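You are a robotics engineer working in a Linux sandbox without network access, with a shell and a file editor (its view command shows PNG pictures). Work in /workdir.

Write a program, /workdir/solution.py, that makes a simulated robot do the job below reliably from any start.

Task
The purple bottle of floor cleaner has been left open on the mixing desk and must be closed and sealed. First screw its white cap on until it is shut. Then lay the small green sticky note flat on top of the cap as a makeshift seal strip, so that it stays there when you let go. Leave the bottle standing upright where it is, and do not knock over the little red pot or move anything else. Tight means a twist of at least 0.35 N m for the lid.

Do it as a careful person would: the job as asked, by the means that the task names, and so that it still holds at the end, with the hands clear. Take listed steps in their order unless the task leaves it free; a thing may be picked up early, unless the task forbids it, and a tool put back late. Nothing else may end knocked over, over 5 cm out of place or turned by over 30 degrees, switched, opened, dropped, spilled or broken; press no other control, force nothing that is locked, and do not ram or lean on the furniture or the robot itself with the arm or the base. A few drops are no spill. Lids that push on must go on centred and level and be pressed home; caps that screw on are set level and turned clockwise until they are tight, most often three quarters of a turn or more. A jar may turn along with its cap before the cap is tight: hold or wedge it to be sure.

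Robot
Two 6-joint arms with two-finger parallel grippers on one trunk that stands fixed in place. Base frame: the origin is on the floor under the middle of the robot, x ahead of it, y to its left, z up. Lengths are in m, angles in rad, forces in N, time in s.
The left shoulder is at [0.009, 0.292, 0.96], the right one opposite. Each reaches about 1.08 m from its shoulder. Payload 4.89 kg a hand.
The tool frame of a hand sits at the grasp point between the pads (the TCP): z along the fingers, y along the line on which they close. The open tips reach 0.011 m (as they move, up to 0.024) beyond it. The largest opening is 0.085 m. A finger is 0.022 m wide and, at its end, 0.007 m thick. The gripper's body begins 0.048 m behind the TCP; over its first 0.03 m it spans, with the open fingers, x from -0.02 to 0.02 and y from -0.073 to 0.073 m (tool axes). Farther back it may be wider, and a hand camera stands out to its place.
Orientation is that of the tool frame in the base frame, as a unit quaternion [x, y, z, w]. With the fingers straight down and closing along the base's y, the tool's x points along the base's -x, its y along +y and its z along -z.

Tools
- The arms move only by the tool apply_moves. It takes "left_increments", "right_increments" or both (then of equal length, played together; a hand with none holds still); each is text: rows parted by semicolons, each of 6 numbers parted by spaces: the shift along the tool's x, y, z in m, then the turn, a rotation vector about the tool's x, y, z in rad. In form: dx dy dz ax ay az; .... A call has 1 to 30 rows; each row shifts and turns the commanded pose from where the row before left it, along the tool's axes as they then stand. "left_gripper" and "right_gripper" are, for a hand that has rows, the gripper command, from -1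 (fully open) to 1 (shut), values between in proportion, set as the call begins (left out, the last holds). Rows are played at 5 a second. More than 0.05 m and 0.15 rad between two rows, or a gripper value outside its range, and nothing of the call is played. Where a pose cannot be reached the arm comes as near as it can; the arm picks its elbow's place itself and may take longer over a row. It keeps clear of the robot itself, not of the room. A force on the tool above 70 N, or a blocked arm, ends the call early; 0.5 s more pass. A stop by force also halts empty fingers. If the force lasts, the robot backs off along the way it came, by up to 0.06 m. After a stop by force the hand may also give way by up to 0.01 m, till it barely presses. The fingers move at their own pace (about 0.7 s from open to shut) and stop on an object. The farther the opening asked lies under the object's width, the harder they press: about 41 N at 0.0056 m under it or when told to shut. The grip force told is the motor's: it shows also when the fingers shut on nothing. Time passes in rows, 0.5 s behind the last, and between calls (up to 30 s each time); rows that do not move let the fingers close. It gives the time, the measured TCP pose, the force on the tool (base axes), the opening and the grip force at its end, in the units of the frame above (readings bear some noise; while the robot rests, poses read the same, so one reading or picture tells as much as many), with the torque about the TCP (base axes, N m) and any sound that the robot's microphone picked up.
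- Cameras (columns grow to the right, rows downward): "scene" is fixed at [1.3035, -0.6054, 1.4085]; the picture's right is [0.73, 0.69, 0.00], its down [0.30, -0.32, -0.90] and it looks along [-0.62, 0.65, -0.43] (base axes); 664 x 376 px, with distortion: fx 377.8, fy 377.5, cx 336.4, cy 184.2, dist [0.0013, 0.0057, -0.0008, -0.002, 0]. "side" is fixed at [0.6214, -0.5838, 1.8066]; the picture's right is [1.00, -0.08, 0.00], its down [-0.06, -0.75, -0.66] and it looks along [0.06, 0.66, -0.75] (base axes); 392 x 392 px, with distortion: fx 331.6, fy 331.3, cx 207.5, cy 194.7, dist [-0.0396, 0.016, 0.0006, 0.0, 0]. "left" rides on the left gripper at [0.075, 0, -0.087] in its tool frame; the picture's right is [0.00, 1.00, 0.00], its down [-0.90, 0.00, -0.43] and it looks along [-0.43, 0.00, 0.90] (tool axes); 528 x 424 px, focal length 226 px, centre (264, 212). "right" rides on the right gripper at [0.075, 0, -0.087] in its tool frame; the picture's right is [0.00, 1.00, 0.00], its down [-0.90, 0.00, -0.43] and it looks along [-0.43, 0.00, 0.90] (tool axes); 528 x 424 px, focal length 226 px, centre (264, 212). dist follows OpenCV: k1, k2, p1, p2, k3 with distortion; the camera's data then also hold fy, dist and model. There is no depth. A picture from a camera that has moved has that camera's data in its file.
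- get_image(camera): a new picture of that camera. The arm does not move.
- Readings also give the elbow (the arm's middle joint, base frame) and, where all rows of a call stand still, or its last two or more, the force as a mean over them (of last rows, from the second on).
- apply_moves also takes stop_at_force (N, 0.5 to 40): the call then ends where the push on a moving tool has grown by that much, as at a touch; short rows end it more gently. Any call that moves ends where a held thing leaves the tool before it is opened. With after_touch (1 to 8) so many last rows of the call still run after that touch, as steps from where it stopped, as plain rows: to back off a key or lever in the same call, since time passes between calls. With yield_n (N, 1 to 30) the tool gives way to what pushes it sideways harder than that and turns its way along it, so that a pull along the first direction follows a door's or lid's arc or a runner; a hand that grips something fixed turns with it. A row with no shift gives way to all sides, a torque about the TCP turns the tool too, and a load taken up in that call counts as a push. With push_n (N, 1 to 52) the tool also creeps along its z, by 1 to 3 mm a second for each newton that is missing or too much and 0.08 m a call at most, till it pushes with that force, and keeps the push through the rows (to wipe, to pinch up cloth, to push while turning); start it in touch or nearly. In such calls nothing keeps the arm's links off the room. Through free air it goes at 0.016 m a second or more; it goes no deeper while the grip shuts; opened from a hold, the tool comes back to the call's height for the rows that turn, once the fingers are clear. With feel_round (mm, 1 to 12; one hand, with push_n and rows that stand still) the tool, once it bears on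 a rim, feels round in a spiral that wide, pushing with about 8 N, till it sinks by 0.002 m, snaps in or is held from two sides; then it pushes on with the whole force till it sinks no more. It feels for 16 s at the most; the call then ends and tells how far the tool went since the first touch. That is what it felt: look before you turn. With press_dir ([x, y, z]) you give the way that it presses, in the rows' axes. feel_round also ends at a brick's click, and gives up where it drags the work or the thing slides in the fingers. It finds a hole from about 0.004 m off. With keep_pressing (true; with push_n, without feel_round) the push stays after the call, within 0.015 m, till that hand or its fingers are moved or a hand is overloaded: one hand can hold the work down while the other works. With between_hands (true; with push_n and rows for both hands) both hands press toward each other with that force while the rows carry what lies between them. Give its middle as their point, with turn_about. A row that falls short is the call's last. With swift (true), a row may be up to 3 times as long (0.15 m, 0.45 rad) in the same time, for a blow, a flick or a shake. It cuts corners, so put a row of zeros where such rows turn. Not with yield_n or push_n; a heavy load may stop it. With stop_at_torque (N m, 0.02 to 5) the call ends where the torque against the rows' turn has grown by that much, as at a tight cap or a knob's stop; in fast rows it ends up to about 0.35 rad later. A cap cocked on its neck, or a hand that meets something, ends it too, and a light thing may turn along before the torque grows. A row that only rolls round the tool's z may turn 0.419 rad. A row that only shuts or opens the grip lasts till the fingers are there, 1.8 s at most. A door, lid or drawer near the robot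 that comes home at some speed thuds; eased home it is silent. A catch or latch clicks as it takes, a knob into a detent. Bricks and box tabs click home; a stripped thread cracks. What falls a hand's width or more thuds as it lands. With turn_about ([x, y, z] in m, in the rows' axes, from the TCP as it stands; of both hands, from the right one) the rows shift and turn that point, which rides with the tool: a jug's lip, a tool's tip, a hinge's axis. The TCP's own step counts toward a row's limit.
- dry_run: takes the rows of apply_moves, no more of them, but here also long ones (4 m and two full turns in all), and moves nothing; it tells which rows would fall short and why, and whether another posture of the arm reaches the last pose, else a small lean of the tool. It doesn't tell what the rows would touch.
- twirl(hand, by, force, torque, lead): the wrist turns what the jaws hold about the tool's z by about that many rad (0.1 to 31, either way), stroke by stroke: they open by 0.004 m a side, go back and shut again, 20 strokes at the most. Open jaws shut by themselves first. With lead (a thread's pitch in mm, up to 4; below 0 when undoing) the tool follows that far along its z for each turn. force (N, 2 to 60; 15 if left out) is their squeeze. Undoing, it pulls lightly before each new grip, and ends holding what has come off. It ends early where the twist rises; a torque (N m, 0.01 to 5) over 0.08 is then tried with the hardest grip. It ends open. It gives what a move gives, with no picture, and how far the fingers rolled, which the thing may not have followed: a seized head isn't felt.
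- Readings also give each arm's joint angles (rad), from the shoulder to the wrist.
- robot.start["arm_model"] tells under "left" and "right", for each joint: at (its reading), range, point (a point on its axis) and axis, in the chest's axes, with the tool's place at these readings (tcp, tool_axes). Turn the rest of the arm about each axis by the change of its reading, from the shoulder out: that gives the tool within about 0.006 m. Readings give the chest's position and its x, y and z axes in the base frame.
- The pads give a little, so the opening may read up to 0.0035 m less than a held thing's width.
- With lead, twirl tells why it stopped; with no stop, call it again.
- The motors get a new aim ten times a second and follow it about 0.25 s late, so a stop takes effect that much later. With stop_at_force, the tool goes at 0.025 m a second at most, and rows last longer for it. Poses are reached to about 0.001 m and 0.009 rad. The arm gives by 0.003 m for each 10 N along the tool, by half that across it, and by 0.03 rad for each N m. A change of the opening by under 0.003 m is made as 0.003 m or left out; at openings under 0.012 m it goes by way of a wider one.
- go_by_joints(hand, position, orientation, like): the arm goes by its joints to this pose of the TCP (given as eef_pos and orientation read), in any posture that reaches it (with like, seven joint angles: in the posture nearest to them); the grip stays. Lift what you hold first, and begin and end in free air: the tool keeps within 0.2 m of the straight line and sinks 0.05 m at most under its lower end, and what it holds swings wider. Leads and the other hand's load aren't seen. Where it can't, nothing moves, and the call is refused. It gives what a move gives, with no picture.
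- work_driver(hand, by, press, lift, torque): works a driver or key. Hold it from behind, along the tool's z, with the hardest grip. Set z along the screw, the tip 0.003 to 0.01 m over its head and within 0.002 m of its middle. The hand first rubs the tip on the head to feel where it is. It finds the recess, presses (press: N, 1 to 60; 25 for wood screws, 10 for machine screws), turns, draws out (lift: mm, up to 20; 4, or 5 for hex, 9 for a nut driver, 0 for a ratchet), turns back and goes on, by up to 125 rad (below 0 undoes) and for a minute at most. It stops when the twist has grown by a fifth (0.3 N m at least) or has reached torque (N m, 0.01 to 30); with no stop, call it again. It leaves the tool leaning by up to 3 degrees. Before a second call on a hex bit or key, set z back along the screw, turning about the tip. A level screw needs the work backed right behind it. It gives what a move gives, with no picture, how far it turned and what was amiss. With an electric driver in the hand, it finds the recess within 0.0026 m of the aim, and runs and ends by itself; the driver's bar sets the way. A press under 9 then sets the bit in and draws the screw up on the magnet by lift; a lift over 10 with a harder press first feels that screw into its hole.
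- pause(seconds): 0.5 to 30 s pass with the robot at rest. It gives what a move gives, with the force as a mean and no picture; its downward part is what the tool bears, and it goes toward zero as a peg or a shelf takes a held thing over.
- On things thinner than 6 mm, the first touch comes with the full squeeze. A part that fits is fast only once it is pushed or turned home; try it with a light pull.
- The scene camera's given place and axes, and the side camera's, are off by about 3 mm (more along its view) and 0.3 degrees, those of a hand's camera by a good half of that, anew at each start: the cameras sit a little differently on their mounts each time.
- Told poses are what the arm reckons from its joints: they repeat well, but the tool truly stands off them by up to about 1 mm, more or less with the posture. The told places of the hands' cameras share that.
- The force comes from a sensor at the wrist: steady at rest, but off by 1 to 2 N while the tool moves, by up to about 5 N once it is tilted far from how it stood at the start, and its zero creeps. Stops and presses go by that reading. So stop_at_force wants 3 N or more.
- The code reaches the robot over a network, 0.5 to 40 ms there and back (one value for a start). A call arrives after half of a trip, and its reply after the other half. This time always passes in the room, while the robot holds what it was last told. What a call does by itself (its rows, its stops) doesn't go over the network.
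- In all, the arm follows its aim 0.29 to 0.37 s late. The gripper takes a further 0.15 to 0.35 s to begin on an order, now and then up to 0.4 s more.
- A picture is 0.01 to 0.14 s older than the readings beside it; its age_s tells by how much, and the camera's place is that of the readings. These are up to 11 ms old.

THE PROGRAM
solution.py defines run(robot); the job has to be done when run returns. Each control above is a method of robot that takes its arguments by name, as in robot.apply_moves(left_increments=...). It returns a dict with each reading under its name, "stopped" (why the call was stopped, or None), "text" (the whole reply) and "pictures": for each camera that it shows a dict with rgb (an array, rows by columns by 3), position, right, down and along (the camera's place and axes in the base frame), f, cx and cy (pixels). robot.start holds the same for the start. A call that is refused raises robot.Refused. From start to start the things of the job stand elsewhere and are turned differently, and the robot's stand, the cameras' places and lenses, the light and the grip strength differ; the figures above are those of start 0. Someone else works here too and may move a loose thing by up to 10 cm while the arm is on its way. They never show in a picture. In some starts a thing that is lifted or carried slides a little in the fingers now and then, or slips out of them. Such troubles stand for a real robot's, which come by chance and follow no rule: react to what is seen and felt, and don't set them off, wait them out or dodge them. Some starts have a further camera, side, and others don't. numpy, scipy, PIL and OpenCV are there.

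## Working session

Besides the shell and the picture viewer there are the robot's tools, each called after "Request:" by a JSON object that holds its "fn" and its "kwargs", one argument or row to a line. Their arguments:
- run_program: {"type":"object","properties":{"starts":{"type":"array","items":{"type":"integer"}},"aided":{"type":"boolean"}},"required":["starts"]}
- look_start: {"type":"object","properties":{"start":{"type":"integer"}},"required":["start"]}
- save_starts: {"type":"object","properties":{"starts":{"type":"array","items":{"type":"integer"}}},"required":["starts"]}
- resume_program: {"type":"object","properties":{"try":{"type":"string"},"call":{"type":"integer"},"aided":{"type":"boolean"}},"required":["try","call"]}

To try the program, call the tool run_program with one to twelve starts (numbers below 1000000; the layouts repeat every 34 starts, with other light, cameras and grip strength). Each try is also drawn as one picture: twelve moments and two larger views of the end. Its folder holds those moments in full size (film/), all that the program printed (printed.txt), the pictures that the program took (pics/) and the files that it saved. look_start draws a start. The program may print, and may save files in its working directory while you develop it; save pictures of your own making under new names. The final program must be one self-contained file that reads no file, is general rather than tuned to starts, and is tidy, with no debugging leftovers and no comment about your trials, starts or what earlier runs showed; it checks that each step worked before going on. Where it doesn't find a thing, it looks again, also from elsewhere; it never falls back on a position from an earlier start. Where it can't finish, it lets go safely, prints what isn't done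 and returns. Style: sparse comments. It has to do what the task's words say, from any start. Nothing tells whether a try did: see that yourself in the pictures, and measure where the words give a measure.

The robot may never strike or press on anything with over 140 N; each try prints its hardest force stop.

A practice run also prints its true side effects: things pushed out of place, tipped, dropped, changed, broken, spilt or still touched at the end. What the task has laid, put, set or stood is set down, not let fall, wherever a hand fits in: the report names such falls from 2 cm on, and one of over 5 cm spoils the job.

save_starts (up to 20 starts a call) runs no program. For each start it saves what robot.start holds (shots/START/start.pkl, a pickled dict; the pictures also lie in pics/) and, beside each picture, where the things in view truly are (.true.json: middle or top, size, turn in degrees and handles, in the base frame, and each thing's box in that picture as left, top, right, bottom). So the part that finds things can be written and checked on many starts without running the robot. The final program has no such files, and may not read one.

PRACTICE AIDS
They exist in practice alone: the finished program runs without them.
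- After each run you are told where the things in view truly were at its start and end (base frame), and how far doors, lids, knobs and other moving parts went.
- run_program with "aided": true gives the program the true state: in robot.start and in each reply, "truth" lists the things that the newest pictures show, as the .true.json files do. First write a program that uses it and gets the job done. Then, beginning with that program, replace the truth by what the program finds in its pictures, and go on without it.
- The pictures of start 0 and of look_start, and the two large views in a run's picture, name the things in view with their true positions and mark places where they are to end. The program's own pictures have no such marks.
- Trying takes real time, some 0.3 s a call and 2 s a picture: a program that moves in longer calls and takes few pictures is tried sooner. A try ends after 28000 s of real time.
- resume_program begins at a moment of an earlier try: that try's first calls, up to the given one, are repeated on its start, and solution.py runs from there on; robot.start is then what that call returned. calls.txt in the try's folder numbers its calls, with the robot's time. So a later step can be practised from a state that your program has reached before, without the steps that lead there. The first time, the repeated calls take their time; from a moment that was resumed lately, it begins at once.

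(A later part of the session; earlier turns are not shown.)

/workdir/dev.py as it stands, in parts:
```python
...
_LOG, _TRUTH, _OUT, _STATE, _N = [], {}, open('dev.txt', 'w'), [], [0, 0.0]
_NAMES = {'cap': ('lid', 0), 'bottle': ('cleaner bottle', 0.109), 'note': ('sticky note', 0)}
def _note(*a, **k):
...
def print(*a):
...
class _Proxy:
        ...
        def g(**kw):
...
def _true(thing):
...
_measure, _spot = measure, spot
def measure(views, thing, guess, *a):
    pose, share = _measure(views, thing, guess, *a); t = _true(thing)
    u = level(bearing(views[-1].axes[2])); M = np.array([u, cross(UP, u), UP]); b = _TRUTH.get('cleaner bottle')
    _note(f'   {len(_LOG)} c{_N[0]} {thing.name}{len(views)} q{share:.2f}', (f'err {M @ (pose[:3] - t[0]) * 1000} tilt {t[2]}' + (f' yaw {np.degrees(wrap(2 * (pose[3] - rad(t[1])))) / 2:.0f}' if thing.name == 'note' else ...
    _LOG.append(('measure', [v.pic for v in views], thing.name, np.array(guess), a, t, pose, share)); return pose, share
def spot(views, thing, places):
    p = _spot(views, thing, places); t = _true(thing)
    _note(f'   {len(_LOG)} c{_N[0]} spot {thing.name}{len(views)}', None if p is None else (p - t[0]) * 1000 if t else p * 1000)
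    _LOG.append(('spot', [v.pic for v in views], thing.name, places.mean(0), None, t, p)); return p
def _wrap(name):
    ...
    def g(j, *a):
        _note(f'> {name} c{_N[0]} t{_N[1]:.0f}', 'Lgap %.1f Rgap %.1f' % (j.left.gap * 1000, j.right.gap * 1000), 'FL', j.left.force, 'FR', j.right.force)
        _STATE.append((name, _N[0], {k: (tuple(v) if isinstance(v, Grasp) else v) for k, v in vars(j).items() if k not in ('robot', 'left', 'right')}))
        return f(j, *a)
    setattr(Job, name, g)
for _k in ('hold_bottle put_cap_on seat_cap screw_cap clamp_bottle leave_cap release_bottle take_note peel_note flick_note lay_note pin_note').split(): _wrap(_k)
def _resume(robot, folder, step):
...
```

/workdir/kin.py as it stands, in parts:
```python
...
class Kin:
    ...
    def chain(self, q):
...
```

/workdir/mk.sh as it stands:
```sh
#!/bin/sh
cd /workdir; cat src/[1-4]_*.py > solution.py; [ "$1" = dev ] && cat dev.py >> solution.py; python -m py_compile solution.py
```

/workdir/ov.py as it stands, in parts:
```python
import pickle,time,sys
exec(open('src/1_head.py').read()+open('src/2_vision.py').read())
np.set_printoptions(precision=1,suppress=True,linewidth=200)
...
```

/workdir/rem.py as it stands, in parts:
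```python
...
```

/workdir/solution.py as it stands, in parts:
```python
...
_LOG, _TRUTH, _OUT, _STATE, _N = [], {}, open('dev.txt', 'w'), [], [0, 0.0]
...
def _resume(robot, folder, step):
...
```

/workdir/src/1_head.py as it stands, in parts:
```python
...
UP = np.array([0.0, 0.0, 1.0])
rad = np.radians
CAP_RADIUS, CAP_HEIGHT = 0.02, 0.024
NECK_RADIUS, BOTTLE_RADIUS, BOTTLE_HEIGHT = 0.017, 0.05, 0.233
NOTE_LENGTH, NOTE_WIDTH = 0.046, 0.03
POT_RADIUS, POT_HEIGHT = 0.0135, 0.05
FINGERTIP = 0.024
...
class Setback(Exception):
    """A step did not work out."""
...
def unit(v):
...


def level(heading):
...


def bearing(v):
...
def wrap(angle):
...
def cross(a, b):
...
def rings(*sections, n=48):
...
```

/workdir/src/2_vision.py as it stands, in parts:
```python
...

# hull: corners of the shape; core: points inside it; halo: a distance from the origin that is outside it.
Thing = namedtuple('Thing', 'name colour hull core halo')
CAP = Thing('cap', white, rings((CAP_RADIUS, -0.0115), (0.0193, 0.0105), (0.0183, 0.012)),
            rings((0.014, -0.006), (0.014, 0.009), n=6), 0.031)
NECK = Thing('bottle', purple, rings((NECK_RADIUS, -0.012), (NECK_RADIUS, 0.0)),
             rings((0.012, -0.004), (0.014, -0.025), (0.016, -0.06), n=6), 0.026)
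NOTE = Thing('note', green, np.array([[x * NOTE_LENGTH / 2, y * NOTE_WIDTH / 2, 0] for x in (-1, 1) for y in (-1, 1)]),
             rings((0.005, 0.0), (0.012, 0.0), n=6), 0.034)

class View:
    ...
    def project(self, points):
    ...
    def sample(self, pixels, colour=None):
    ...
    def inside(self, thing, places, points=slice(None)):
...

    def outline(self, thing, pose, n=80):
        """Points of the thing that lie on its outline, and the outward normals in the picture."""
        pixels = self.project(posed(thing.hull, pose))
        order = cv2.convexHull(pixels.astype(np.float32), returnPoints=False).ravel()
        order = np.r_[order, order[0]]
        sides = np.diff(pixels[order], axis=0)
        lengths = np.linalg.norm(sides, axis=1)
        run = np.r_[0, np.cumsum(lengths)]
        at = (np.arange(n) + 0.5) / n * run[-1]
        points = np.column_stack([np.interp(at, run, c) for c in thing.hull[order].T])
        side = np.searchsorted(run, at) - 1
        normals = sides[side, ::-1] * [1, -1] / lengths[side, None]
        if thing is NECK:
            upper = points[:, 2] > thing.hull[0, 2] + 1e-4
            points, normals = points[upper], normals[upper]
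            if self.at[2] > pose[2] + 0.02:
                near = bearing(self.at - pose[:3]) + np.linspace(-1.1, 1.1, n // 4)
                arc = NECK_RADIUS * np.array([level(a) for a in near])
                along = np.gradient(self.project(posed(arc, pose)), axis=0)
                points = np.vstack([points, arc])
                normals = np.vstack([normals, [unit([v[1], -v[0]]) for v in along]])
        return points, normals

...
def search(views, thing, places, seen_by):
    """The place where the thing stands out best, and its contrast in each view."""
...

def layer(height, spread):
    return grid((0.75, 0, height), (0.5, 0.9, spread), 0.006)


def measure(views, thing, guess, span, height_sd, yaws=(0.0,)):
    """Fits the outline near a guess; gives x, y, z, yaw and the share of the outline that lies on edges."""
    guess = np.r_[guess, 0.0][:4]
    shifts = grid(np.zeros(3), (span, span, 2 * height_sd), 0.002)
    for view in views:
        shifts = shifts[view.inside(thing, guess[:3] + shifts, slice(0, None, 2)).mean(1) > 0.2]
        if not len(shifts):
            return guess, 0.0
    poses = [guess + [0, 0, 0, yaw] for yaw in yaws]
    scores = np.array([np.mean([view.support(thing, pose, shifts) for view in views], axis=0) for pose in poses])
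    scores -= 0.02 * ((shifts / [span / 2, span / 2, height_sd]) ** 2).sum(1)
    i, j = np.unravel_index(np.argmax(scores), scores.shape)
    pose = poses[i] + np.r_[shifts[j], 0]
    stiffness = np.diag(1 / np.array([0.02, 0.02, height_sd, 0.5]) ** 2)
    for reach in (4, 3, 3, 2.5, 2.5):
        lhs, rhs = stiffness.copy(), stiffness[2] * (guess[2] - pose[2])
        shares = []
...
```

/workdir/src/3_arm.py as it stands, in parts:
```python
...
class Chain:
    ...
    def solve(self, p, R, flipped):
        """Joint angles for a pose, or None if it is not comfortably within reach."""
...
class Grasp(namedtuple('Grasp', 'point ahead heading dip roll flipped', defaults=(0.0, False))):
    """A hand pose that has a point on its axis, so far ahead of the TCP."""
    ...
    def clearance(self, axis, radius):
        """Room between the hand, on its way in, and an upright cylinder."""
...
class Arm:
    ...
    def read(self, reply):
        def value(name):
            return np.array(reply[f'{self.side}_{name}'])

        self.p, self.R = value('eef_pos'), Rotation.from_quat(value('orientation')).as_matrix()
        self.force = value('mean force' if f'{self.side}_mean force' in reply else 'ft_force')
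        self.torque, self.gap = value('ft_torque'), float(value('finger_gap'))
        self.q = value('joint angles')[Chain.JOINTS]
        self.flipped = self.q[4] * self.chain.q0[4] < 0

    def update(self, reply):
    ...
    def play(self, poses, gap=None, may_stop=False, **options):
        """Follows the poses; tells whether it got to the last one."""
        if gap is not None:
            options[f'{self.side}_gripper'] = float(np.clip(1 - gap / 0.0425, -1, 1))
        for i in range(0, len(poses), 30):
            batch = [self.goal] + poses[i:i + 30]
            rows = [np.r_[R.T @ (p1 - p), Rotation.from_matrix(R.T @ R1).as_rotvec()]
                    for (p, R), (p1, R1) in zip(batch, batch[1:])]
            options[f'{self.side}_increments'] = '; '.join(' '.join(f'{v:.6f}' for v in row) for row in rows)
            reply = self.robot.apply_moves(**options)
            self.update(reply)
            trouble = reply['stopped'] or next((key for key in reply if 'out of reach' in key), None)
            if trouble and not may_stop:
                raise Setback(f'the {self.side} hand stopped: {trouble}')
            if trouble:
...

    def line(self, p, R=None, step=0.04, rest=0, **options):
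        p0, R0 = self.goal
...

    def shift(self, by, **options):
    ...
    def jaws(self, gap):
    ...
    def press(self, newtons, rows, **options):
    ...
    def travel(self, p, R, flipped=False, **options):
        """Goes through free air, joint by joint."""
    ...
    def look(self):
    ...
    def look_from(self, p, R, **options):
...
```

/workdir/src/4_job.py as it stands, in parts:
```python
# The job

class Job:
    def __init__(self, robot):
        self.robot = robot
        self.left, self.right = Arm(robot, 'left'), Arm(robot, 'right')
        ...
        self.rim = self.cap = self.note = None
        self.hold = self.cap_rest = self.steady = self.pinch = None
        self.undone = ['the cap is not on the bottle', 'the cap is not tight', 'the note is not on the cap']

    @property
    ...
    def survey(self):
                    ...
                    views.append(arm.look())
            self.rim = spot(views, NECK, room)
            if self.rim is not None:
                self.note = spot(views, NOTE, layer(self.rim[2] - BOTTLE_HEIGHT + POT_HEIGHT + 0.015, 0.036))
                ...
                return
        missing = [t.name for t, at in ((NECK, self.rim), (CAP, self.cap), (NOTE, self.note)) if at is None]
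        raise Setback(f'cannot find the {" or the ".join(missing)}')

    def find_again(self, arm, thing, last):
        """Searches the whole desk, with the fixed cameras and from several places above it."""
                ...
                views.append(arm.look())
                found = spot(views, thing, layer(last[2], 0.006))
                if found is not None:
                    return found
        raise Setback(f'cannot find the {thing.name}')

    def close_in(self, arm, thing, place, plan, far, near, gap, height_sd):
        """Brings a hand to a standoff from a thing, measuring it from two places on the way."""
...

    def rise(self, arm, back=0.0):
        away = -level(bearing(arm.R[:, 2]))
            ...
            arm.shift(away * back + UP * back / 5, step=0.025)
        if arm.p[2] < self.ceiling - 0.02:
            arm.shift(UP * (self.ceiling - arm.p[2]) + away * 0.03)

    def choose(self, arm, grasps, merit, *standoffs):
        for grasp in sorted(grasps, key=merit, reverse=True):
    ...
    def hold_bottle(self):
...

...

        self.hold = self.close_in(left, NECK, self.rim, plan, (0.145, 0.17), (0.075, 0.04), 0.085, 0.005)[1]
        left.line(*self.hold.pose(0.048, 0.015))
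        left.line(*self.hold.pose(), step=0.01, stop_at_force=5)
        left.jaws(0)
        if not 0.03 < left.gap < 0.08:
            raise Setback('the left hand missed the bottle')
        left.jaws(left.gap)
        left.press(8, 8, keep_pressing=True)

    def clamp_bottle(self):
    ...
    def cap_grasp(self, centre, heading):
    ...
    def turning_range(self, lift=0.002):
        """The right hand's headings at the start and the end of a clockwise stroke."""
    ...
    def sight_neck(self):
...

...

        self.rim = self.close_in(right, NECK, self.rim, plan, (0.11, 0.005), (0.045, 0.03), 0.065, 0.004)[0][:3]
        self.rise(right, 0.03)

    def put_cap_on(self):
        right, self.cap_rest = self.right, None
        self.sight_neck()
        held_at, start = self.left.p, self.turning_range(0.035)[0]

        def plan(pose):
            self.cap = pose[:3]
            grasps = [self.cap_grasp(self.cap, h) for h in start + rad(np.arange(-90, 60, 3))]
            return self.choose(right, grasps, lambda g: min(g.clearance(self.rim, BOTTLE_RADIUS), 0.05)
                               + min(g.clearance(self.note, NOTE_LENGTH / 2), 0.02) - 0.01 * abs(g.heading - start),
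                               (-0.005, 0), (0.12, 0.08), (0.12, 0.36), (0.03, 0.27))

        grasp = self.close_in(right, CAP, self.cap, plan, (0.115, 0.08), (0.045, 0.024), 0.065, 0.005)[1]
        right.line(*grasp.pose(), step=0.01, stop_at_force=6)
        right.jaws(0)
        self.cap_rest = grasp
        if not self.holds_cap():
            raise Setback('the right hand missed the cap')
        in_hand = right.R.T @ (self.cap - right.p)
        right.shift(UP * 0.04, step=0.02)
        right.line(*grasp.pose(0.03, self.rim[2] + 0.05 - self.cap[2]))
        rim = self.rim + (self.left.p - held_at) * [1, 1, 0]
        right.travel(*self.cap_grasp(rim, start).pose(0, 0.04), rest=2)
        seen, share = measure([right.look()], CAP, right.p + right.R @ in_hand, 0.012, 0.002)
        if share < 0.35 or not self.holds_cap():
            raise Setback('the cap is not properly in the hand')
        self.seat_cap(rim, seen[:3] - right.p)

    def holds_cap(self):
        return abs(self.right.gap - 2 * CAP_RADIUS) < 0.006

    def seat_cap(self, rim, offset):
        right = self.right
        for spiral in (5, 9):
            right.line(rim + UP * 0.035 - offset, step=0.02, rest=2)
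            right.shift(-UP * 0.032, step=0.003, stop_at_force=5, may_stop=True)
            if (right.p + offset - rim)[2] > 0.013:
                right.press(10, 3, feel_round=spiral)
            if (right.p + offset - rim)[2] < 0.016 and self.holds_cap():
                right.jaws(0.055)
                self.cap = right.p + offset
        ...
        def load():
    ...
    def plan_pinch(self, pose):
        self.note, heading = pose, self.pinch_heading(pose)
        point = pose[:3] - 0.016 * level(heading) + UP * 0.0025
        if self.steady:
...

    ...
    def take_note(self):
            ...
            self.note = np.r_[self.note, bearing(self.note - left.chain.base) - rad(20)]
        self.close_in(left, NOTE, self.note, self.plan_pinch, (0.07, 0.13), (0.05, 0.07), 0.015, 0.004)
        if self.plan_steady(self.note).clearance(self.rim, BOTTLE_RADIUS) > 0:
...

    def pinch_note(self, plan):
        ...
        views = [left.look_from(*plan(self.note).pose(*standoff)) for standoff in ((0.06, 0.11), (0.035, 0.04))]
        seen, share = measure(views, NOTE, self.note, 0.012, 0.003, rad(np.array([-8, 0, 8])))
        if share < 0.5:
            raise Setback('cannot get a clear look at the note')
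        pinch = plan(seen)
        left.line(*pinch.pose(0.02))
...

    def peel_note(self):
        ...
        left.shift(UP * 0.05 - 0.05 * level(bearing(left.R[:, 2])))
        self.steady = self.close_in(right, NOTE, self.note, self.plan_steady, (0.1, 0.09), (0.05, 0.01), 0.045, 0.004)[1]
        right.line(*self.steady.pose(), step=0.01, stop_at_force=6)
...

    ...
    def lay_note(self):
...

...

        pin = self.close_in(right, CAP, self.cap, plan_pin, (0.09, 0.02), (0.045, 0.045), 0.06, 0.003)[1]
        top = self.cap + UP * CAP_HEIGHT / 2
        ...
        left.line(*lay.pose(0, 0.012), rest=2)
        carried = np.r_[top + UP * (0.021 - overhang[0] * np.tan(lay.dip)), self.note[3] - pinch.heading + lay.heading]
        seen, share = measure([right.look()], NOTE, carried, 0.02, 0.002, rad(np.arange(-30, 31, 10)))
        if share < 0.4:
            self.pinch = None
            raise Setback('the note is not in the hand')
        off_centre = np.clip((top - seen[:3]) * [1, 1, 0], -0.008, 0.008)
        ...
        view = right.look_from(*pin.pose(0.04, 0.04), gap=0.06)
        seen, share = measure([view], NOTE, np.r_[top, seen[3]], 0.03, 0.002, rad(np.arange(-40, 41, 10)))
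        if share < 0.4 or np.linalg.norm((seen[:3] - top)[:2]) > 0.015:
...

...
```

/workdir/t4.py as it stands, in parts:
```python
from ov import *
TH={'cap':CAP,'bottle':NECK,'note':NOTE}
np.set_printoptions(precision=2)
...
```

View /workdir/v/s.png

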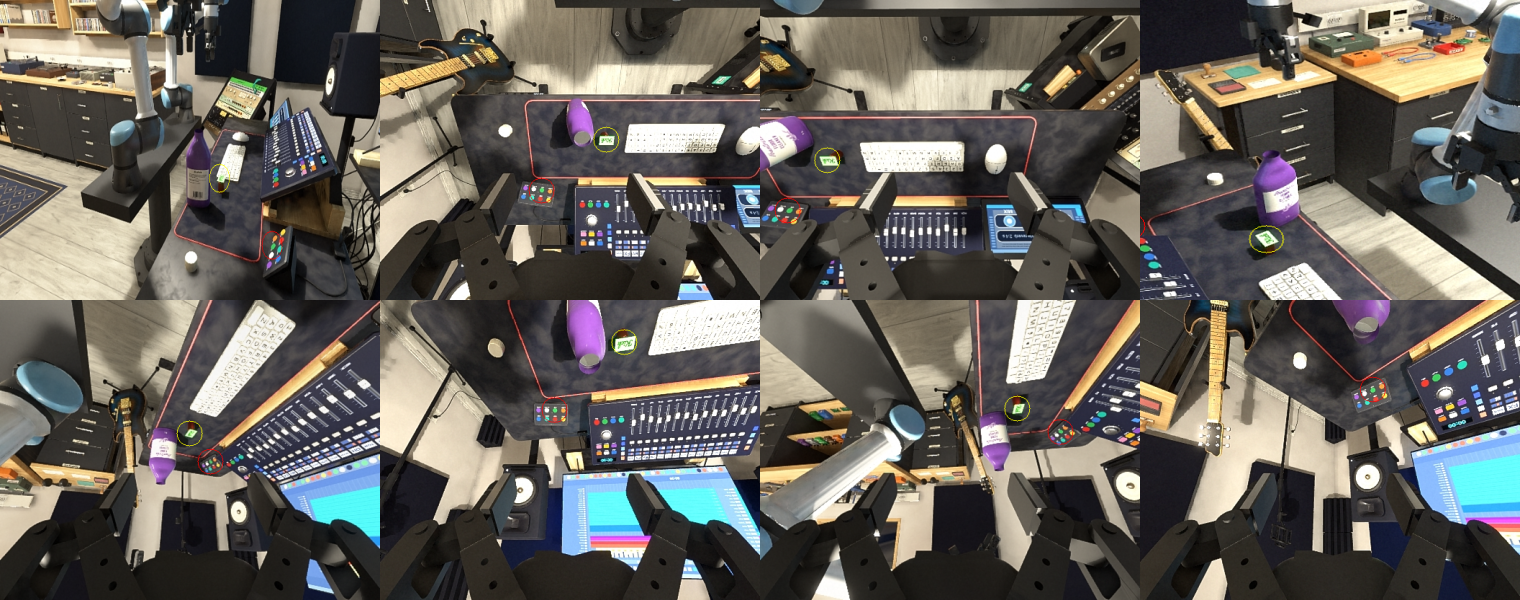

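```bash
cd /workdir; python - <<'E'
def rep(a,b):
    global s
    assert s.count(a)==1,a
    s=s.replace(a,b)
p='src/2_vision.py'; s=open(p).read()
rep('''# hull: corners of the shape; core: points inside it; halo: a distance from the origin that is outside it.
Thing = namedtuple('Thing', 'name colour hull core halo')
''','''# hull: corners of the shape; core: points inside it; halo: a radius that is outside it; yaws: turns to try.
Thing = namedtuple('Thing', 'name colour hull core halo yaws', defaults=([0.0],))
''')
rep('''NECK = Thing(''','''LYING_CAP = CAP._replace(hull=CAP.hull[:, ::-1] + UP * (CAP_RADIUS - CAP_HEIGHT / 2), yaws=rad(np.arange(0, 180, 15)))
NECK = Thing(''')
rep("n=6), 0.034)","n=6), 0.034, rad(np.arange(0, 180, 10)))")
rep('''    def outline(self''','''    def hollow(self, centre, normal):
        """Whether this end of the cap shows a bright ring round a darker inside."""
        side = cross(normal, unit(self.at - centre))
        around = rings((1, 0), n=24)[:, :2] @ [unit(side), unit(cross(normal, side))]
        radii = np.array([0.0145, 0.017, 0.018, 0.019])
        shade = self.sample(self.project(centre + radii[:, None, None] * around), white)
        return np.mean(shade[0] < 0.9 * shade[1:].max(0)) > 0.4

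    def outline(self''')
a=s.index("def spot("); b=s.index("def layer(")
s=s[:a]+'''def spot(views, shapes, places):
    """The thing's rough place if two views agree on it and one shows its outline, else None."""
    for _ in range(4):
        place, contrasts = search(views, shapes[0], places, 2)
        if np.sum(contrasts > 0.2) < 2:
            break
        if shapes[0] is NECK or any(recognise([views[i]], shapes, place, 0.01, 0.003)[2] > 0.7
                                    for i in np.flatnonzero(contrasts > 0.2)):
            return place
        places = places[np.linalg.norm((places - place)[:, :2], axis=1) > 0.025]
    return None


'''+s[b:]
rep("def measure(views, thing, guess, span, height_sd, yaws=(0.0,)):","def measure(views, thing, guess, span, height_sd):")
rep("    guess = np.r_[guess, 0.0][:4]\n","    guess = np.r_[guess[:3], 0.0]\n")
rep("for yaw in yaws]","for yaw in thing.yaws]")
s=s.rstrip('\n')+'''


def recognise(views, shapes, guess, span, height_sd):
    """The shape that fits best, the first one if in doubt, with its pose and share."""
    fits = [(shape, *measure(views, shape, guess, span, height_sd)) for shape in shapes]
    return max(fits, key=lambda fit: fit[2] + 0.04 * (fit[0] is shapes[0]))


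'''
open(p,'w').write(s)

p='src/3_arm.py'; s=open(p).read()
rep("        self.torque, self.gap = value('ft_torque'), float(value('finger_gap'))\n","        self.torque, self.gap, self.grip = value('ft_torque'), float(value('finger_gap')), value('gripper_force')\n")
a=s.index("        for i in range(0, len(poses), 30):"); b=s.index("    def line(")
s=s[:a]+'''        while poses:
            batch = [self.goal] + poses[:30]
            rows = [np.r_[R.T @ (p1 - p), Rotation.from_matrix(R.T @ R1).as_rotvec()]
                    for (p, R), (p1, R1) in zip(batch, batch[1:])]
            options[f'{self.side}_increments'] = '; '.join(' '.join(f'{v:.6f}' for v in row) for row in rows)
            reply = self.robot.apply_moves(**options)
            self.update(reply)
            trouble = reply['stopped'] or next((key for key in reply if 'out of reach' in key), None)
            if trouble and f'({self.other.side} hand): the held thing left' in trouble:
                poses = poses[np.argmin([np.abs(p - self.p).sum() + np.abs(R - self.R).sum() for p, R in batch[1:]]):]
                continue
            if trouble and not may_stop:
                raise Setback(f'the {self.side} hand {trouble}')
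            if trouble:
                return False
            if 'push_n' not in options:
                self.goal = batch[-1]
            poses = poses[30:]
        return True

'''+s[b:]
open(p,'w').write(s)

p='src/4_job.py'; s=open(p).read()
rep("# The job\n","# The job\n\nSighting = namedtuple('Sighting', 'shape pose grasp view')\n\n")
a=s.index("            self.rim = spot(views, NECK, room)\n"); b=s.index("        missing = ")
s=s[:a]+'''            self.rim = spot(views, [NECK], room)
            if self.rim is not None:
                self.note = spot(views, [NOTE], layer(self.rim[2] - BOTTLE_HEIGHT + POT_HEIGHT + 0.015, 0.036))
            if self.rim is not None and self.note is not None:
                desk = self.note[2] - POT_HEIGHT
                self.rim[2] = desk + BOTTLE_HEIGHT
                self.cap = spot(views, [CAP, LYING_CAP], layer(desk + CAP_HEIGHT / 2, 0.006))
                if self.cap is not None:
                    return
'''+s[b:]
rep("def find_again(self, arm, thing, last):","def find_again(self, arm, shapes, last):")
rep('''                found = spot(views, thing, layer(last[2], 0.006))
                if found is not None:
                    return found
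        raise Setback(f'cannot find the {thing.name}')
''','''                found = spot(views, shapes, layer(last[2], 0.024 if shapes[0] is NECK else 0.006))
                if found is not None:
                    return np.r_[found[:2], last[2:]]
        raise Setback(f'cannot find the {shapes[0].name}')
''')
a=s.index("    def close_in("); b=s.index("    def rise(")
s=s[:a]+'''    def close_in(self, arm, shapes, pose, plan, far, near, gap, height_sd):
        """Brings a hand to a standoff from a thing, measuring it from two places on the way."""
        above = True
        for _ in range(5):
            grasp = plan(pose)
            if above:
                self.rise(arm)
                arm.travel(*grasp.pose(far[0], self.ceiling - grasp.point[2]), grasp.flipped, gap=gap)
            views = [arm.look_from(*grasp.pose(*far))]
            _, seen, share = recognise(views, shapes, pose, 0.05, height_sd)
            if share < 0.55:
                pose, above = self.find_again(arm, shapes, pose), True
                continue
            above = np.linalg.norm(seen[:3] - pose[:3]) > 0.03 or abs(wrap(plan(seen).heading - grasp.heading)) > 0.12
            grasp, pose = grasp._replace(point=plan(seen).point), seen
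            if above:
                continue
            views.append(arm.look_from(*grasp.pose(*near)))
            shape, seen, share = recognise(views, shapes, pose, 0.025, height_sd)
            if share > 0.5:
                return Sighting(shape, seen, grasp._replace(point=plan(seen).point), views[-1])
        raise Setback(f'cannot get a clear look at the {shapes[0].name}')

'''+s[b:]
rep("self.close_in(left, NECK, self.rim, plan, (0.145, 0.17), (0.075, 0.04), 0.085, 0.005)[1]","self.close_in(left, [NECK], self.rim, plan, (0.145, 0.17), (0.075, 0.04), 0.085, 0.005).grasp")
rep('''        left.jaws(0)
        if not 0.03 < left.gap < 0.08:
            raise Setback('the left hand missed the bottle')
        left.jaws(left.gap)
        left.press(8, 8, keep_pressing=True)
''','''        for gap in np.arange(0.073, 0.04, -0.0031):
            left.jaws(gap)
            _note('      close %.1f %.1f %.1f' % (gap * 1000, left.gap * 1000, left.grip), left.force)
            if left.grip > 8:
                left.jaws(left.gap)
                return left.press(7, 8, keep_pressing=True)
        raise Setback('the left hand missed the bottle')
''')
rep("self.rim = self.close_in(right, NECK, self.rim, plan, (0.11, 0.005), (0.045, 0.03), 0.065, 0.004)[0][:3]","self.rim = self.close_in(right, [NECK], self.rim, plan, (0.11, 0.005), (0.045, 0.03), 0.065, 0.004).pose[:3]")
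a=s.index("    def put_cap_on("); b=s.index("    def holds_cap(")
s=s[:a]+'''    def put_cap_on(self):
        right = self.right
        self.sight_neck()
        held_at, start = self.left.p, self.turning_range(0.035)[0]
        grasp = self.find_cap(start)
        in_hand = self.pick_cap(grasp)
        right.line(*grasp.pose(0.03, self.rim[2] + 0.05 - self.cap[2]))
        rim = self.rim + (self.left.p - held_at) * [1, 1, 0]
        right.travel(*self.cap_grasp(rim, start).pose(0, 0.04), rest=2)
        seen, share = measure([right.look()], CAP, right.p + right.R @ in_hand, 0.012, 0.002)
        if share < 0.35 or not self.holds_cap():
            raise Setback('the cap is not properly in the hand')
        self.seat_cap(rim, seen[:3] - right.p)

    def room_for(self, grasp):
        return min(grasp.clearance(self.rim, BOTTLE_RADIUS), 0.05) + min(grasp.clearance(self.note, NOTE_LENGTH / 2), 0.02)

    def find_cap(self, heading):
        """A grasp on the cap, which is first stood the right way up if it has tumbled."""
        def plan(pose):
            self.cap = pose[:3]
            grasps = [self.cap_grasp(self.cap, h) for h in heading + rad(np.arange(-120, 60, 3))]
            return self.choose(self.right, grasps, lambda g: self.room_for(g) - 0.01 * abs(g.heading - heading),
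                               (-0.005, 0), (0.12, 0.08), (0.12, 0.36), (0.03, 0.27))

        for _ in range(6):
            seen = self.close_in(self.right, [CAP, LYING_CAP], self.cap, plan, (0.115, 0.08), (0.045, 0.024), 0.065, 0.005)
            if seen.shape is LYING_CAP:
                self.tip_cap(seen)
            elif seen.view.hollow(self.cap + UP * CAP_HEIGHT / 2, UP):
                self.lay_cap_over(seen.grasp)
            else:
                return seen.grasp
        raise Setback('the cap does not stand the right way up')

    def pick_cap(self, grasp):
        """Lifts the cap and tells where its middle is in the tool frame."""
        right = self.right
        right.line(*grasp.pose(), step=0.01, stop_at_force=6)
        right.jaws(0)
        self.cap_rest = grasp
        if not self.holds_cap():
            raise Setback('the right hand missed the cap')
        in_hand = right.R.T @ (self.cap - right.p)
        right.shift(UP * 0.04, step=0.02)
        return in_hand

    def lay_cap_over(self, grasp):
        """Half a roll of the dipped hand takes an upturned cap onto its side."""
        right = self.right
        self.pick_cap(grasp)
        inward = level(bearing(self.note[:3] - self.cap))
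        grasps = [Grasp(self.cap + UP * 0.01 + shift * inward, 0.008, h, rad(52), np.pi)
                  for h in grasp.heading + rad(np.arange(-90, 91, 10)) for shift in (0, 0.03, 0.06, 0.09)]
        down = self.choose(right, grasps, lambda g: self.room_for(g) - 0.01 * abs(g.heading - grasp.heading)
                           - 0.1 * np.linalg.norm(g.point - self.cap), (0, -0.008), (0, 0.08), (0.08, 0.12))
        right.line(*grasp.pose(0, 0.08))
        right.travel(*down.pose(0, 0.08))
        self.cap_rest = down
        right.line(*down.pose(0, 0.012), step=0.02)
        right.line(*down.pose(0, -0.008), step=0.003, stop_at_force=4, may_stop=True)
        right.jaws(0.055)
        self.cap = np.r_[down.point[:2], self.cap[2]]
        right.line(*down.pose(0.04, 0.06), step=0.02)

    def tip_cap(self, seen):
        """Draws a fingertip over a lying cap, so that it tips onto its open end."""
        right, axis = self.right, level(seen.pose[3])
        middle = self.cap + UP * (CAP_RADIUS - CAP_HEIGHT / 2)
        facing = axis * np.sign(axis @ (seen.view.at - middle))
        stroke = facing if seen.view.hollow(middle + facing * CAP_HEIGHT / 2, facing) else -facing
        grasps = [Grasp(middle + UP * 0.015 + 0.008 * level(h), FINGERTIP, h, rad(dip))
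                  for h in seen.grasp.heading + rad(np.arange(-90, 91, 10)) for dip in (40, 45, 50)]
        finger = self.choose(right, grasps, lambda g: self.room_for(g) + 0.02 * g.dip
                             - 0.005 * abs(g.heading - seen.grasp.heading), (-0.04, 0), (0.04, 0), (0, 0.06))
        p, R = finger.pose()
        right.shift(UP * 0.04, gap=0)
        right.travel(p - 0.036 * stroke + UP * 0.04, R)
        right.line(p - 0.036 * stroke, step=0.008, stop_at_force=5)
        right.line(p - 0.02 * stroke, step=0.004)
        right.line(p + 0.014 * stroke + UP * 0.01, step=0.003, stop_at_force=8, may_stop=True)
        self.cap = self.cap + 0.032 * stroke
        right.shift(UP * 0.05)

'''+s[b:]
rep("        self.hold = self.cap_rest = self.steady = self.pinch = None\n","        self.hold = self.cap_rest = self.steady = self.pinch = None\n        self.misses = 0\n")
rep("point = pose[:3] - 0.016 * level(heading) + UP * 0.0025","point = pose[:3] - 0.0155 * level(heading) + UP * 0.0015")
rep("self.close_in(left, NOTE, self.note, self.plan_pinch, (0.07, 0.13), (0.05, 0.07), 0.015, 0.004)","self.close_in(left, [NOTE], self.note, self.plan_pinch, (0.07, 0.13), (0.05, 0.07), 0.019, 0.004)")
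rep('''        seen, share = measure(views, NOTE, self.note, 0.012, 0.003, rad(np.array([-8, 0, 8])))
        if share < 0.5:
            raise Setback('cannot get a clear look at the note')
''','''        seen, share = measure(views, NOTE, self.note, 0.012, 0.003)
        if share < 0.5:
            raise Setback('cannot get a clear look at the note')
        ray = unit(seen[:3] - views[-1].at)
        if self.steady:
            # The right fingers centre the pot, which tells the note's distance better than the camera can.
            across = self.right.R[:, 1]
            seen[:3] += ray * np.clip((self.right.p - seen[:3]) @ across / (ray @ across), -0.007, 0.007)
            _note('      fixed', (seen[:3] - (_true(NOTE) or [0])[0]) * 1000)
        seen[:3] += ray * 0.002 * self.misses
''')
rep("self.steady = self.close_in(right, NOTE, self.note, self.plan_steady, (0.1, 0.09), (0.05, 0.01), 0.045, 0.004)[1]","self.steady = self.close_in(right, [NOTE], self.note, self.plan_steady, (0.1, 0.09), (0.05, 0.01), 0.045, 0.004).grasp")
rep("pin = self.close_in(right, CAP, self.cap, plan_pin, (0.09, 0.02), (0.045, 0.045), 0.06, 0.003)[1]","pin = self.close_in(right, [CAP], self.cap, plan_pin, (0.09, 0.02), (0.045, 0.045), 0.06, 0.003).grasp")
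rep('''        carried = np.r_[top + UP * (0.021 - overhang[0] * np.tan(lay.dip)), self.note[3] - pinch.heading + lay.heading]
        seen, share = measure([right.look()], NOTE, carried, 0.02, 0.002, rad(np.arange(-30, 31, 10)))
        if share < 0.4:
            self.pinch = None
''','''        seen, share = measure([right.look()], NOTE, top + UP * (0.021 - overhang[0] * np.tan(lay.dip)), 0.02, 0.002)
        if share < 0.4:
            self.pinch, self.misses = None, self.misses + 1
''')
rep("measure([view], NOTE, np.r_[top, seen[3]], 0.03, 0.002, rad(np.arange(-40, 41, 10)))","measure([view], NOTE, top, 0.03, 0.002)")
open(p,'w').write(s)

p='dev.py'; s=open(p).read()
rep('''def spot(views, thing, places):
    p = _spot(views, thing, places); t = _true(thing)''','''def spot(views, shapes, places):
    _N.append(1); p = _spot(views, shapes, places); _N.pop(); thing = shapes[0]; t = _true(thing)''')
rep('''    pose, share = _measure(views, thing, guess, *a); t = _true(thing)
''','''    pose, share = _measure(views, thing, guess, *a); t = _true(thing)
    if len(_N) > 2: return pose, share
    if thing is LYING_CAP: thing = thing._replace(name='lying'); _note(f'      lying q{share:.2f} yaw {np.degrees(pose[3]):.0f}', end='')
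''')
rep("'cap': ('lid', 0),","'cap': ('lid', 0), 'lying': ('lid', -0.008),")
rep("put_cap_on seat_cap","put_cap_on find_cap lay_cap_over tip_cap pinch_note seat_cap")
open(p,'w').write(s)
for f in ('lv.py','rem.py','t3.py','t4.py'):
    s=open(f).read().replace("TH={'cap':CAP,","TH={'cap':CAP,'lying':LYING_CAP,"); open(f,'w').write(s)
E
./mk.sh dev
cat > t5.py <<'E'
from ov import *
import glob
for run in sys.argv[1:]:
    log=pickle.load(open(f'runs/{run}/log.pkl','rb')); o=run
    for i,e in enumerate(log):
        views=[View(p) for p in e[1]]; t=e[5]
        if e[0]=='spot' and e[2]!='bottle' and t:
            t0=time.time(); p=spot(views,{'note':[NOTE],'cap':[CAP,LYING_CAP]}[e[2]],layer(t[0][2],0.036 if e[2]=='note' else 0.006))
            o+=f' | {e[2]} {p if p is None else (p-t[0])*1000} {time.time()-t0:.1f}s'
        if e[0]=='measure' and e[2]=='cap' and len(views)==2 and t[0][2]<0.9:
            sh,p,q=recognise(views,[CAP,LYING_CAP],e[3],0.025,0.005); ql=measure(views,LYING_CAP,e[3],0.025,0.005)[1]
            o+=f' | tilt{t[2]} q{q:.2f}/{ql:.2f} hollow {views[-1].hollow(p[:3]+UP*.012,UP)}'
    print(o)
E
python t5.py 026_start4 026_start0 026_start6 026_start27
```

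```text
026_start4 | note [ 4.  2. -4.] 0.8s | cap [ 0. -2.  2.] 0.7s | tilt0 q1.00/0.51 hollow False
026_start0 | note [ 7.  -1.4 -1.8] 0.7s | cap [-0.  3. -0.] 0.8s | tilt0 q1.00/0.51 hollow False | tilt0 q1.00/0.53 hollow False
026_start6 | note [ 3.  1. -6.] 0.6s | cap [-2. -3. -0.] 0.7s | tilt0 q0.99/0.59 hollow False | tilt0 q1.00/0.59 hollow False | tilt180 q0.99/0.50 hollow True | tilt180 q0.96/0.49 hollow True | tilt180 q0.95/0.56 hollow True | tilt180 q0.99/0.60 hollow True
026_start27 | note [ 2.  0. -0.] 0.6s | cap [-2.  7.  6.] 0.7s | note [ 2.  0. -0.] 2.2s | cap [-2.  7.  6.] 0.8s | tilt0 q1.00/0.56 hollow False | cap [ 4. -0.  6.] 0.4s | tilt0 q1.00/0.56 hollow False
```

```bash
cd /workdir; cat > rs.sh <<'E'
#!/bin/sh
# usage: rs.sh folder step call 'python code using j'
cd /workdir; ./mk.sh dev
cat >> solution.py <<X

def _run(robot):
    j = _resume(robot, '$1', ('$2', $3)); _N[0] += $3
    L, A = j.left, j.right
    def show(tag, cam='scene'):
        robot.get_image(camera=cam); _note('##', tag, [(n, t['centre'], t['yaw'], t['tilt']) for n, t in _TRUTH.items() if n in ('lid', 'sticky note', 'earplug pot')], 'gaps %.1f %.1f' % (L.gap * 1000, A.gap * 1000), L.force, A.force)
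    def after(obj, name, cam='scene'):
        f = getattr(obj, name)
        def g(*a, **k): r = f(*a, **k); show(name, cam); return r
        setattr(obj, name, g)
    try:
        exec("""$4""", {**globals(), **locals()})
    except Setback as e: print('Setback', e)
X
E
chmod +x rs.sh; ./rs.sh 026_start6 put_cap_on 121 "after(j,'lay_cap_over'); after(j,'tip_cap'); j.find_cap(j.turning_range(0.035)[0])"
```

```text
(no output)
```

Request:
{"fn": "resume_program", "kwargs": {
  "try": "026_start6",
  "call": 121,
  "aided": true
}}

```text
start 6: the program crashed; ended at 243 s after 18 calls; force stops 0; side effects: floor cleaner is still touched; picture: runs/027_start6/film.png
truly, at the start (base frame, m): cleaner bottle middle [0.689, 0.031, 0.968], turned 127.0 degrees; sticky note middle [0.735, 0.113, 0.894], turned -45.0 degrees; lid middle [0.962, -0.141, 0.853], turned -45.0 degrees
truly, at the end (base frame, m): cleaner bottle middle [0.69, 0.032, 0.968], turned 130.0 degrees; sticky note middle [0.735, 0.114, 0.894], turned -45.0 degrees; lid middle [0.951, -0.125, 0.861], turned -15.0 degrees; earplug pot middle [0.735, 0.114, 0.869], turned -45.0 degrees; desk mat middle [0.633, 0.261, 0.842], turned -45.0 degrees; controller stop button middle [0.905, 0.255, 0.956], slid to -0.0 (shut 0.0, open 0.003); controller rewind button middle [0.885, 0.275, 0.956], slid to -0.0 (shut 0.0, open 0.003); controller play button middle [0.925, 0.236, 0.956], slid to -0.0 (shut 0.0, open 0.003); controller record button middle [0.945, 0.216, 0.956], slid to -0.0 (shut 0.0, open 0.003); reverb fader middle [0.833, 0.318, 0.956], slid to 0.0249 (shut 0.0, open 0.085); master fader middle [0.863, 0.309, 0.965], slid to 0.0419 (shut 0.0, open 0.085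); computer keyboard middle [0.572, 0.294, 0.851], turned -45.0 degrees; backing fader middle [0.82, 0.344, 0.961], slid to 0.0351 (shut 0.0, open 0.085); vocal fader middle [0.805, 0.367, 0.965], slid to 0.0419 (shut 0.0, open 0.085); jog wheel middle [0.954, 0.269, 0.986], turned to 0.0 degrees (shut 0.0, open 270.0); pad fader middle [0.783, 0.384, 0.962], slid to 0.0377 (shut 0.0, open 0.085)
truly, parts that move: reverb fader slides from 0 (shut) to 85 (open) mm: 25.5 at the start, 24.9 to 25.5 on the way, 24.9 at the end; backing fader slides from 0 (shut) to 85 (open) mm: 35.7 at the start, 35.1 to 35.7 on the way, 35.1 at the end; pad fader slides from 0 (shut) to 85 (open) mm: 38.2 at the start, 37.7 to 38.2 on the way, 37.7 at the end; vocal fader slides from 0 (shut) to 85 (open) mm: 42.5 at the start, 41.9 to 42.5 on the way, 41.9 at the end; keys fader slides from 0 (shut) to 85 (open) mm: 32.3 at the start, 31.8 to 32.3 on the way, 31.8 at the end; master fader slides from 0 (shut) to 85 (open) mm: 42.5 at the start, 41.9 to 42.5 on the way, 41.9 at the end; controller rewind button slides from 0 (shut) to 3 (open) mm: -0 at the start, -0 to -0 on the way, -0 at the end; controller stop button slides from 0 (shut) to 3 (open) mm: -0 at the start, -0 to -0 on the way, -0 at the end
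Setback the right hand right hand out of reach, approached as far as the arm can
Traceback (most recent call last):
  File "solution.py", line 1024, in run
    pickle.dump(_LOG, open('log.pkl', 'wb')); pickle.dump({'start': dict(robot.start), 'steps': _STATE}, open('state.pkl', 'wb'))
                                              ~~~~~~~~~~~^^^^^^^^^^^^^^^^^^^^^^^^^^^^^^^^^^^^^^^^^^^^^^^^^^^^^^^^^^^^^^^^^^^^^^^^
AttributeError: Can't get local object '_run.<locals>.after.<locals>.g'
```

```bash
cd /workdir; cat runs/027*/dev.txt | cut -c1-210
```

```text
> find_cap c122 t212 Lgap 54.4 Rgap 60.9 FL [1.7 2.6 8.1] FR [-2.1 -2.5  0.8]
   0 c125 cap1 q1.00 err [-0.9 -0.1  6.2] tilt 180 y100 b130.0
      lying q0.80 yaw 72   1 c125 lying1 q0.80 err [-7.   0.2  4.6] tilt 180 y100 b130.0
   2 c127 cap2 q0.95 err [-0.3 -0.4  5.5] tilt 180 y100 b130.0
      lying q0.60 yaw 73   3 c127 lying2 q0.60 err [-6.8 -0.2  4.9] tilt 180 y100 b130.0
> lay_cap_over c127 t220 Lgap 54.4 Rgap 65.5 FL [1.9 2.7 8.3] FR [-1.5 -2.9  1.2]
## lay_cap_over [('sticky note', [0.735, 0.114, 0.894], -45.0, 0), ('lid', [0.951, -0.125, 0.861], -15.0, 90), ('earplug pot', [0.735, 0.114, 0.869], -45.0, 0)] gaps 54.4 55.6 [2.2 3.1 8.1] [-1.7 -1.6  0.9]
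!! 139 Setback the right hand right hand out of reach, approached as far as the arm can
```

```bash
cd /workdir; python - <<'E'
def rep(a,b):
    global s
    assert s.count(a)==1,a
    s=s.replace(a,b)
p='src/4_job.py'; s=open(p).read()
rep('''        if arm.p[2] < self.ceiling - 0.02:
            arm.shift(UP * (self.ceiling - arm.p[2]) + away * 0.03)
''','''        if arm.p[2] < self.ceiling - 0.02:
            places = [np.r_[arm.p[:2], self.ceiling] + away * d for d in (0.03, 0.07, 0.12, 0.18)]
            arm.line(next((p for p in places if arm.chain.solve(p, arm.R, arm.flipped) is not None), places[0]))
''')
open(p,'w').write(s)
p='dev.py'; s=open(p).read()
rep("if k not in ('robot', 'left', 'right')}","if k not in ('robot', 'left', 'right') and not callable(v)}")
open(p,'w').write(s)
E
./rs.sh 026_start6 put_cap_on 121 "after(j,'lay_cap_over'); after(j,'tip_cap'); j.find_cap(j.turning_range(0.035)[0])"
```

```text
(no output)
```

Request:
{"fn": "resume_program", "kwargs": {
  "try": "026_start6",
  "call": 121,
  "aided": true
}}

```text
start 6: the program ran to its end; ended at 227 s after 9 calls; force stops 0; side effects: floor cleaner is still touched; picture: runs/028_start6/film.png
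truly, at the start (base frame, m): cleaner bottle middle [0.689, 0.031, 0.968], turned 127.0 degrees; sticky note middle [0.735, 0.113, 0.894], turned -45.0 degrees; lid middle [0.962, -0.141, 0.853], turned -45.0 degrees
truly, at the end (base frame, m): cleaner bottle middle [0.69, 0.032, 0.968], turned 130.0 degrees; sticky note middle [0.735, 0.114, 0.894], turned -45.0 degrees; lid middle [0.954, -0.142, 0.853], turned 100.0 degrees; earplug pot middle [0.735, 0.114, 0.869], turned -45.0 degrees; keypad mute button middle [1.091, 0.056, 0.875], slid to -0.0 (shut 0.0, open 0.003); keypad slate button middle [1.073, 0.082, 0.875], slid to -0.0 (shut 0.0, open 0.003); keypad sub button middle [1.108, 0.068, 0.902], slid to -0.0 (shut 0.0, open 0.003); keypad cue button middle [1.055, 0.108, 0.875], slid to -0.0 (shut 0.0, open 0.003); keypad mono button middle [1.09, 0.094, 0.902], slid to -0.0 (shut 0.0, open 0.003); keypad dim button middle [1.072, 0.12, 0.902], slid to -0.0 (shut 0.0, open 0.003); keypad lamp button middle [1.036, 0.134, 0.875], slid to -0.0 (shut 0.0, open 0.003); talkback keypad middle [1.087, 0.111, 0.881], turned -55.0 degrees; desk mat middle [0.633, 0.261, 0.842], turned -45.0 degrees; keypad talk button middle [1.053, 0.146, 0.902], slid to -0.0 (shut 0.0, open 0.003); computer keyboard middle [0.572, 0.294, 0.851], turned -45.0 degrees; standing desk middle [0.728, 0.359, 0.798], slid to -0.0 (shut 0.0, open 0.3)
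truly, parts that move: desk up button slides from 0 (shut) to 3 (open) mm: -0 at the start, -0 to -0 on the way, -0 at the end; keypad lamp button slides from 0 (shut) to 3 (open) mm: -0 at the start, -0 to -0 on the way, -0 at the end; standing desk slides from 0 (shut) to 300 (open) mm: -0 at the start, -0 to -0 on the way, -0 at the end; keypad talk button slides from 0 (shut) to 3 (open) mm: -0 at the start, -0 to -0 on the way, -0 at the end; desk stand button slides from 0 (shut) to 3 (open) mm: -0 at the start, -0 to -0 on the way, -0 at the end; keypad cue button slides from 0 (shut) to 3 (open) mm: -0 at the start, -0 to -0 on the way, -0 at the end; keypad dim button slides from 0 (shut) to 3 (open) mm: -0 at the start, -0 to -0 on the way, -0 at the end; keypad slate button slides from 0 (shut) to 3 (open) mm: -0 at the start, -0 to -0 on the way, -0 at the end
Setback the right hand stopped in row 3 (right hand): the held thing left the tool; the commanded pose is now the measured one
```

```bash
cd /workdir; cat runs/028*/dev.txt | cut -c1-150
```

```text
> find_cap c122 t212 Lgap 54.4 Rgap 60.9 FL [1.7 2.6 8.1] FR [-2.1 -2.5  0.8]
   0 c125 cap1 q1.00 err [-1.  -0.   6.3] tilt 180 y100 b130.0
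      lying q0.80 yaw 84   1 c125 lying1 q0.80 err [-7.2 -0.3  4.7] tilt 180 y100 b130.0
   2 c127 cap2 q0.96 err [-0.2 -0.4  5.5] tilt 180 y100 b130.0
      lying q0.54 yaw 63   3 c127 lying2 q0.54 err [-6.3  0.4  4.5] tilt 180 y100 b130.0
> lay_cap_over c127 t220 Lgap 54.4 Rgap 65.5 FL [1.6 2.5 8.2] FR [-1.6 -2.8  0.5]
      stop 130 stopped in row 3 (right hand): the held thing left the tool; the commanded pose is now the
!! 130 Setback the right hand stopped in row 3 (right hand): the held thing left the tool; the commanded pose is now the measured one
```

```bash
cd /workdir; ./rs.sh 026_start6 put_cap_on 121 "after(j,'lay_cap_over'); after(j,'tip_cap'); j.retry(lambda: j.find_cap(j.turning_range(0.035)[0]), j.set_cap_aside, tries=5)"
```

```text
(no output)
```

Request:
{"fn": "resume_program", "kwargs": {
  "try": "026_start6",
  "call": 121,
  "aided": true
}}

```text
start 6: the program ran to its end; ended at 335 s after 71 calls; force stops 0; side effects: floor cleaner is still touched; picture: runs/029_start6/film.png
truly, at the start (base frame, m): cleaner bottle middle [0.689, 0.031, 0.968], turned 127.0 degrees; sticky note middle [0.735, 0.113, 0.894], turned -45.0 degrees; lid middle [0.962, -0.141, 0.853], turned -45.0 degrees
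truly, at the end (base frame, m): cleaner bottle middle [0.689, 0.032, 0.968], turned 130.0 degrees; sticky note middle [0.735, 0.114, 0.894], turned -45.0 degrees; lid middle [0.961, -0.082, 0.861], turned 169.0 degrees; earplug pot middle [0.735, 0.114, 0.869], turned -45.0 degrees; desk mat middle [0.633, 0.261, 0.842], turned -45.0 degrees; controller record button middle [0.945, 0.216, 0.956], slid to -0.0 (shut 0.0, open 0.003); computer keyboard middle [0.572, 0.294, 0.851], turned -45.0 degrees; desk up button middle [0.83, -0.174, 0.797], slid to -0.0 (shut 0.0, open 0.003); jog wheel middle [0.955, 0.269, 0.986], turned to 0.0 degrees (shut 0.0, open 270.0); desk down button middle [0.849, -0.192, 0.797], slid to -0.0 (shut 0.0, open 0.003); pad fader middle [0.783, 0.384, 0.962], slid to 0.0375 (shut 0.0, open 0.085); keys fader middle [0.76, 0.4, 0.959], slid to 0.0315 (shut 0.0, open 0.085); keypad lamp button middle [1.036, 0.134, 0.875], slid to -0.0 (shut 0.0, open 0.003); standing desk middle [0.728, 0.359, 0.798], slid to -0.0 (shut 0.0, open 0.3); keypad talk button middle [1.053, 0.146, 0.902], slid to -0.0 (shut 0.0, open 0.003); keypad cue button middle [1.055, 0.108, 0.875], slid to -0.0 (shut 0.0, open 0.003)
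truly, parts that move: desk up button slides from 0 (shut) to 3 (open) mm: -0 at the start, -0 to -0 on the way, -0 at the end; keypad lamp button slides from 0 (shut) to 3 (open) mm: -0 at the start, -0 to -0 on the way, -0 at the end; standing desk slides from 0 (shut) to 300 (open) mm: -0 at the start, -0 to -0 on the way, -0 at the end; keypad talk button slides from 0 (shut) to 3 (open) mm: -0 at the start, -0 to -0 on the way, -0 at the end; desk stand button slides from 0 (shut) to 3 (open) mm: -0 at the start, -0 to -0 on the way, -0 at the end; keypad cue button slides from 0 (shut) to 3 (open) mm: -0 at the start, -0 to -0 on the way, -0 at the end; keypad dim button slides from 0 (shut) to 3 (open) mm: -0 at the start, -0 to -0 on the way, -0 at the end; keypad slate button slides from 0 (shut) to 3 (open) mm: -0 at the start, -0 to -0 on the way, -0 at the end
Setback: the right hand right hand out of reach, approached as far as the arm can
Setback: the right hand right hand out of reach, approached as far as the arm can
Setback: the right hand right hand out of reach, approached as far as the arm can
Setback: the right hand right hand out of reach, approached as far as the arm can
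Setback: the right hand right hand out of reach, approached as far as the arm can
Setback the right hand right hand out of reach, approached as far as the arm can
```

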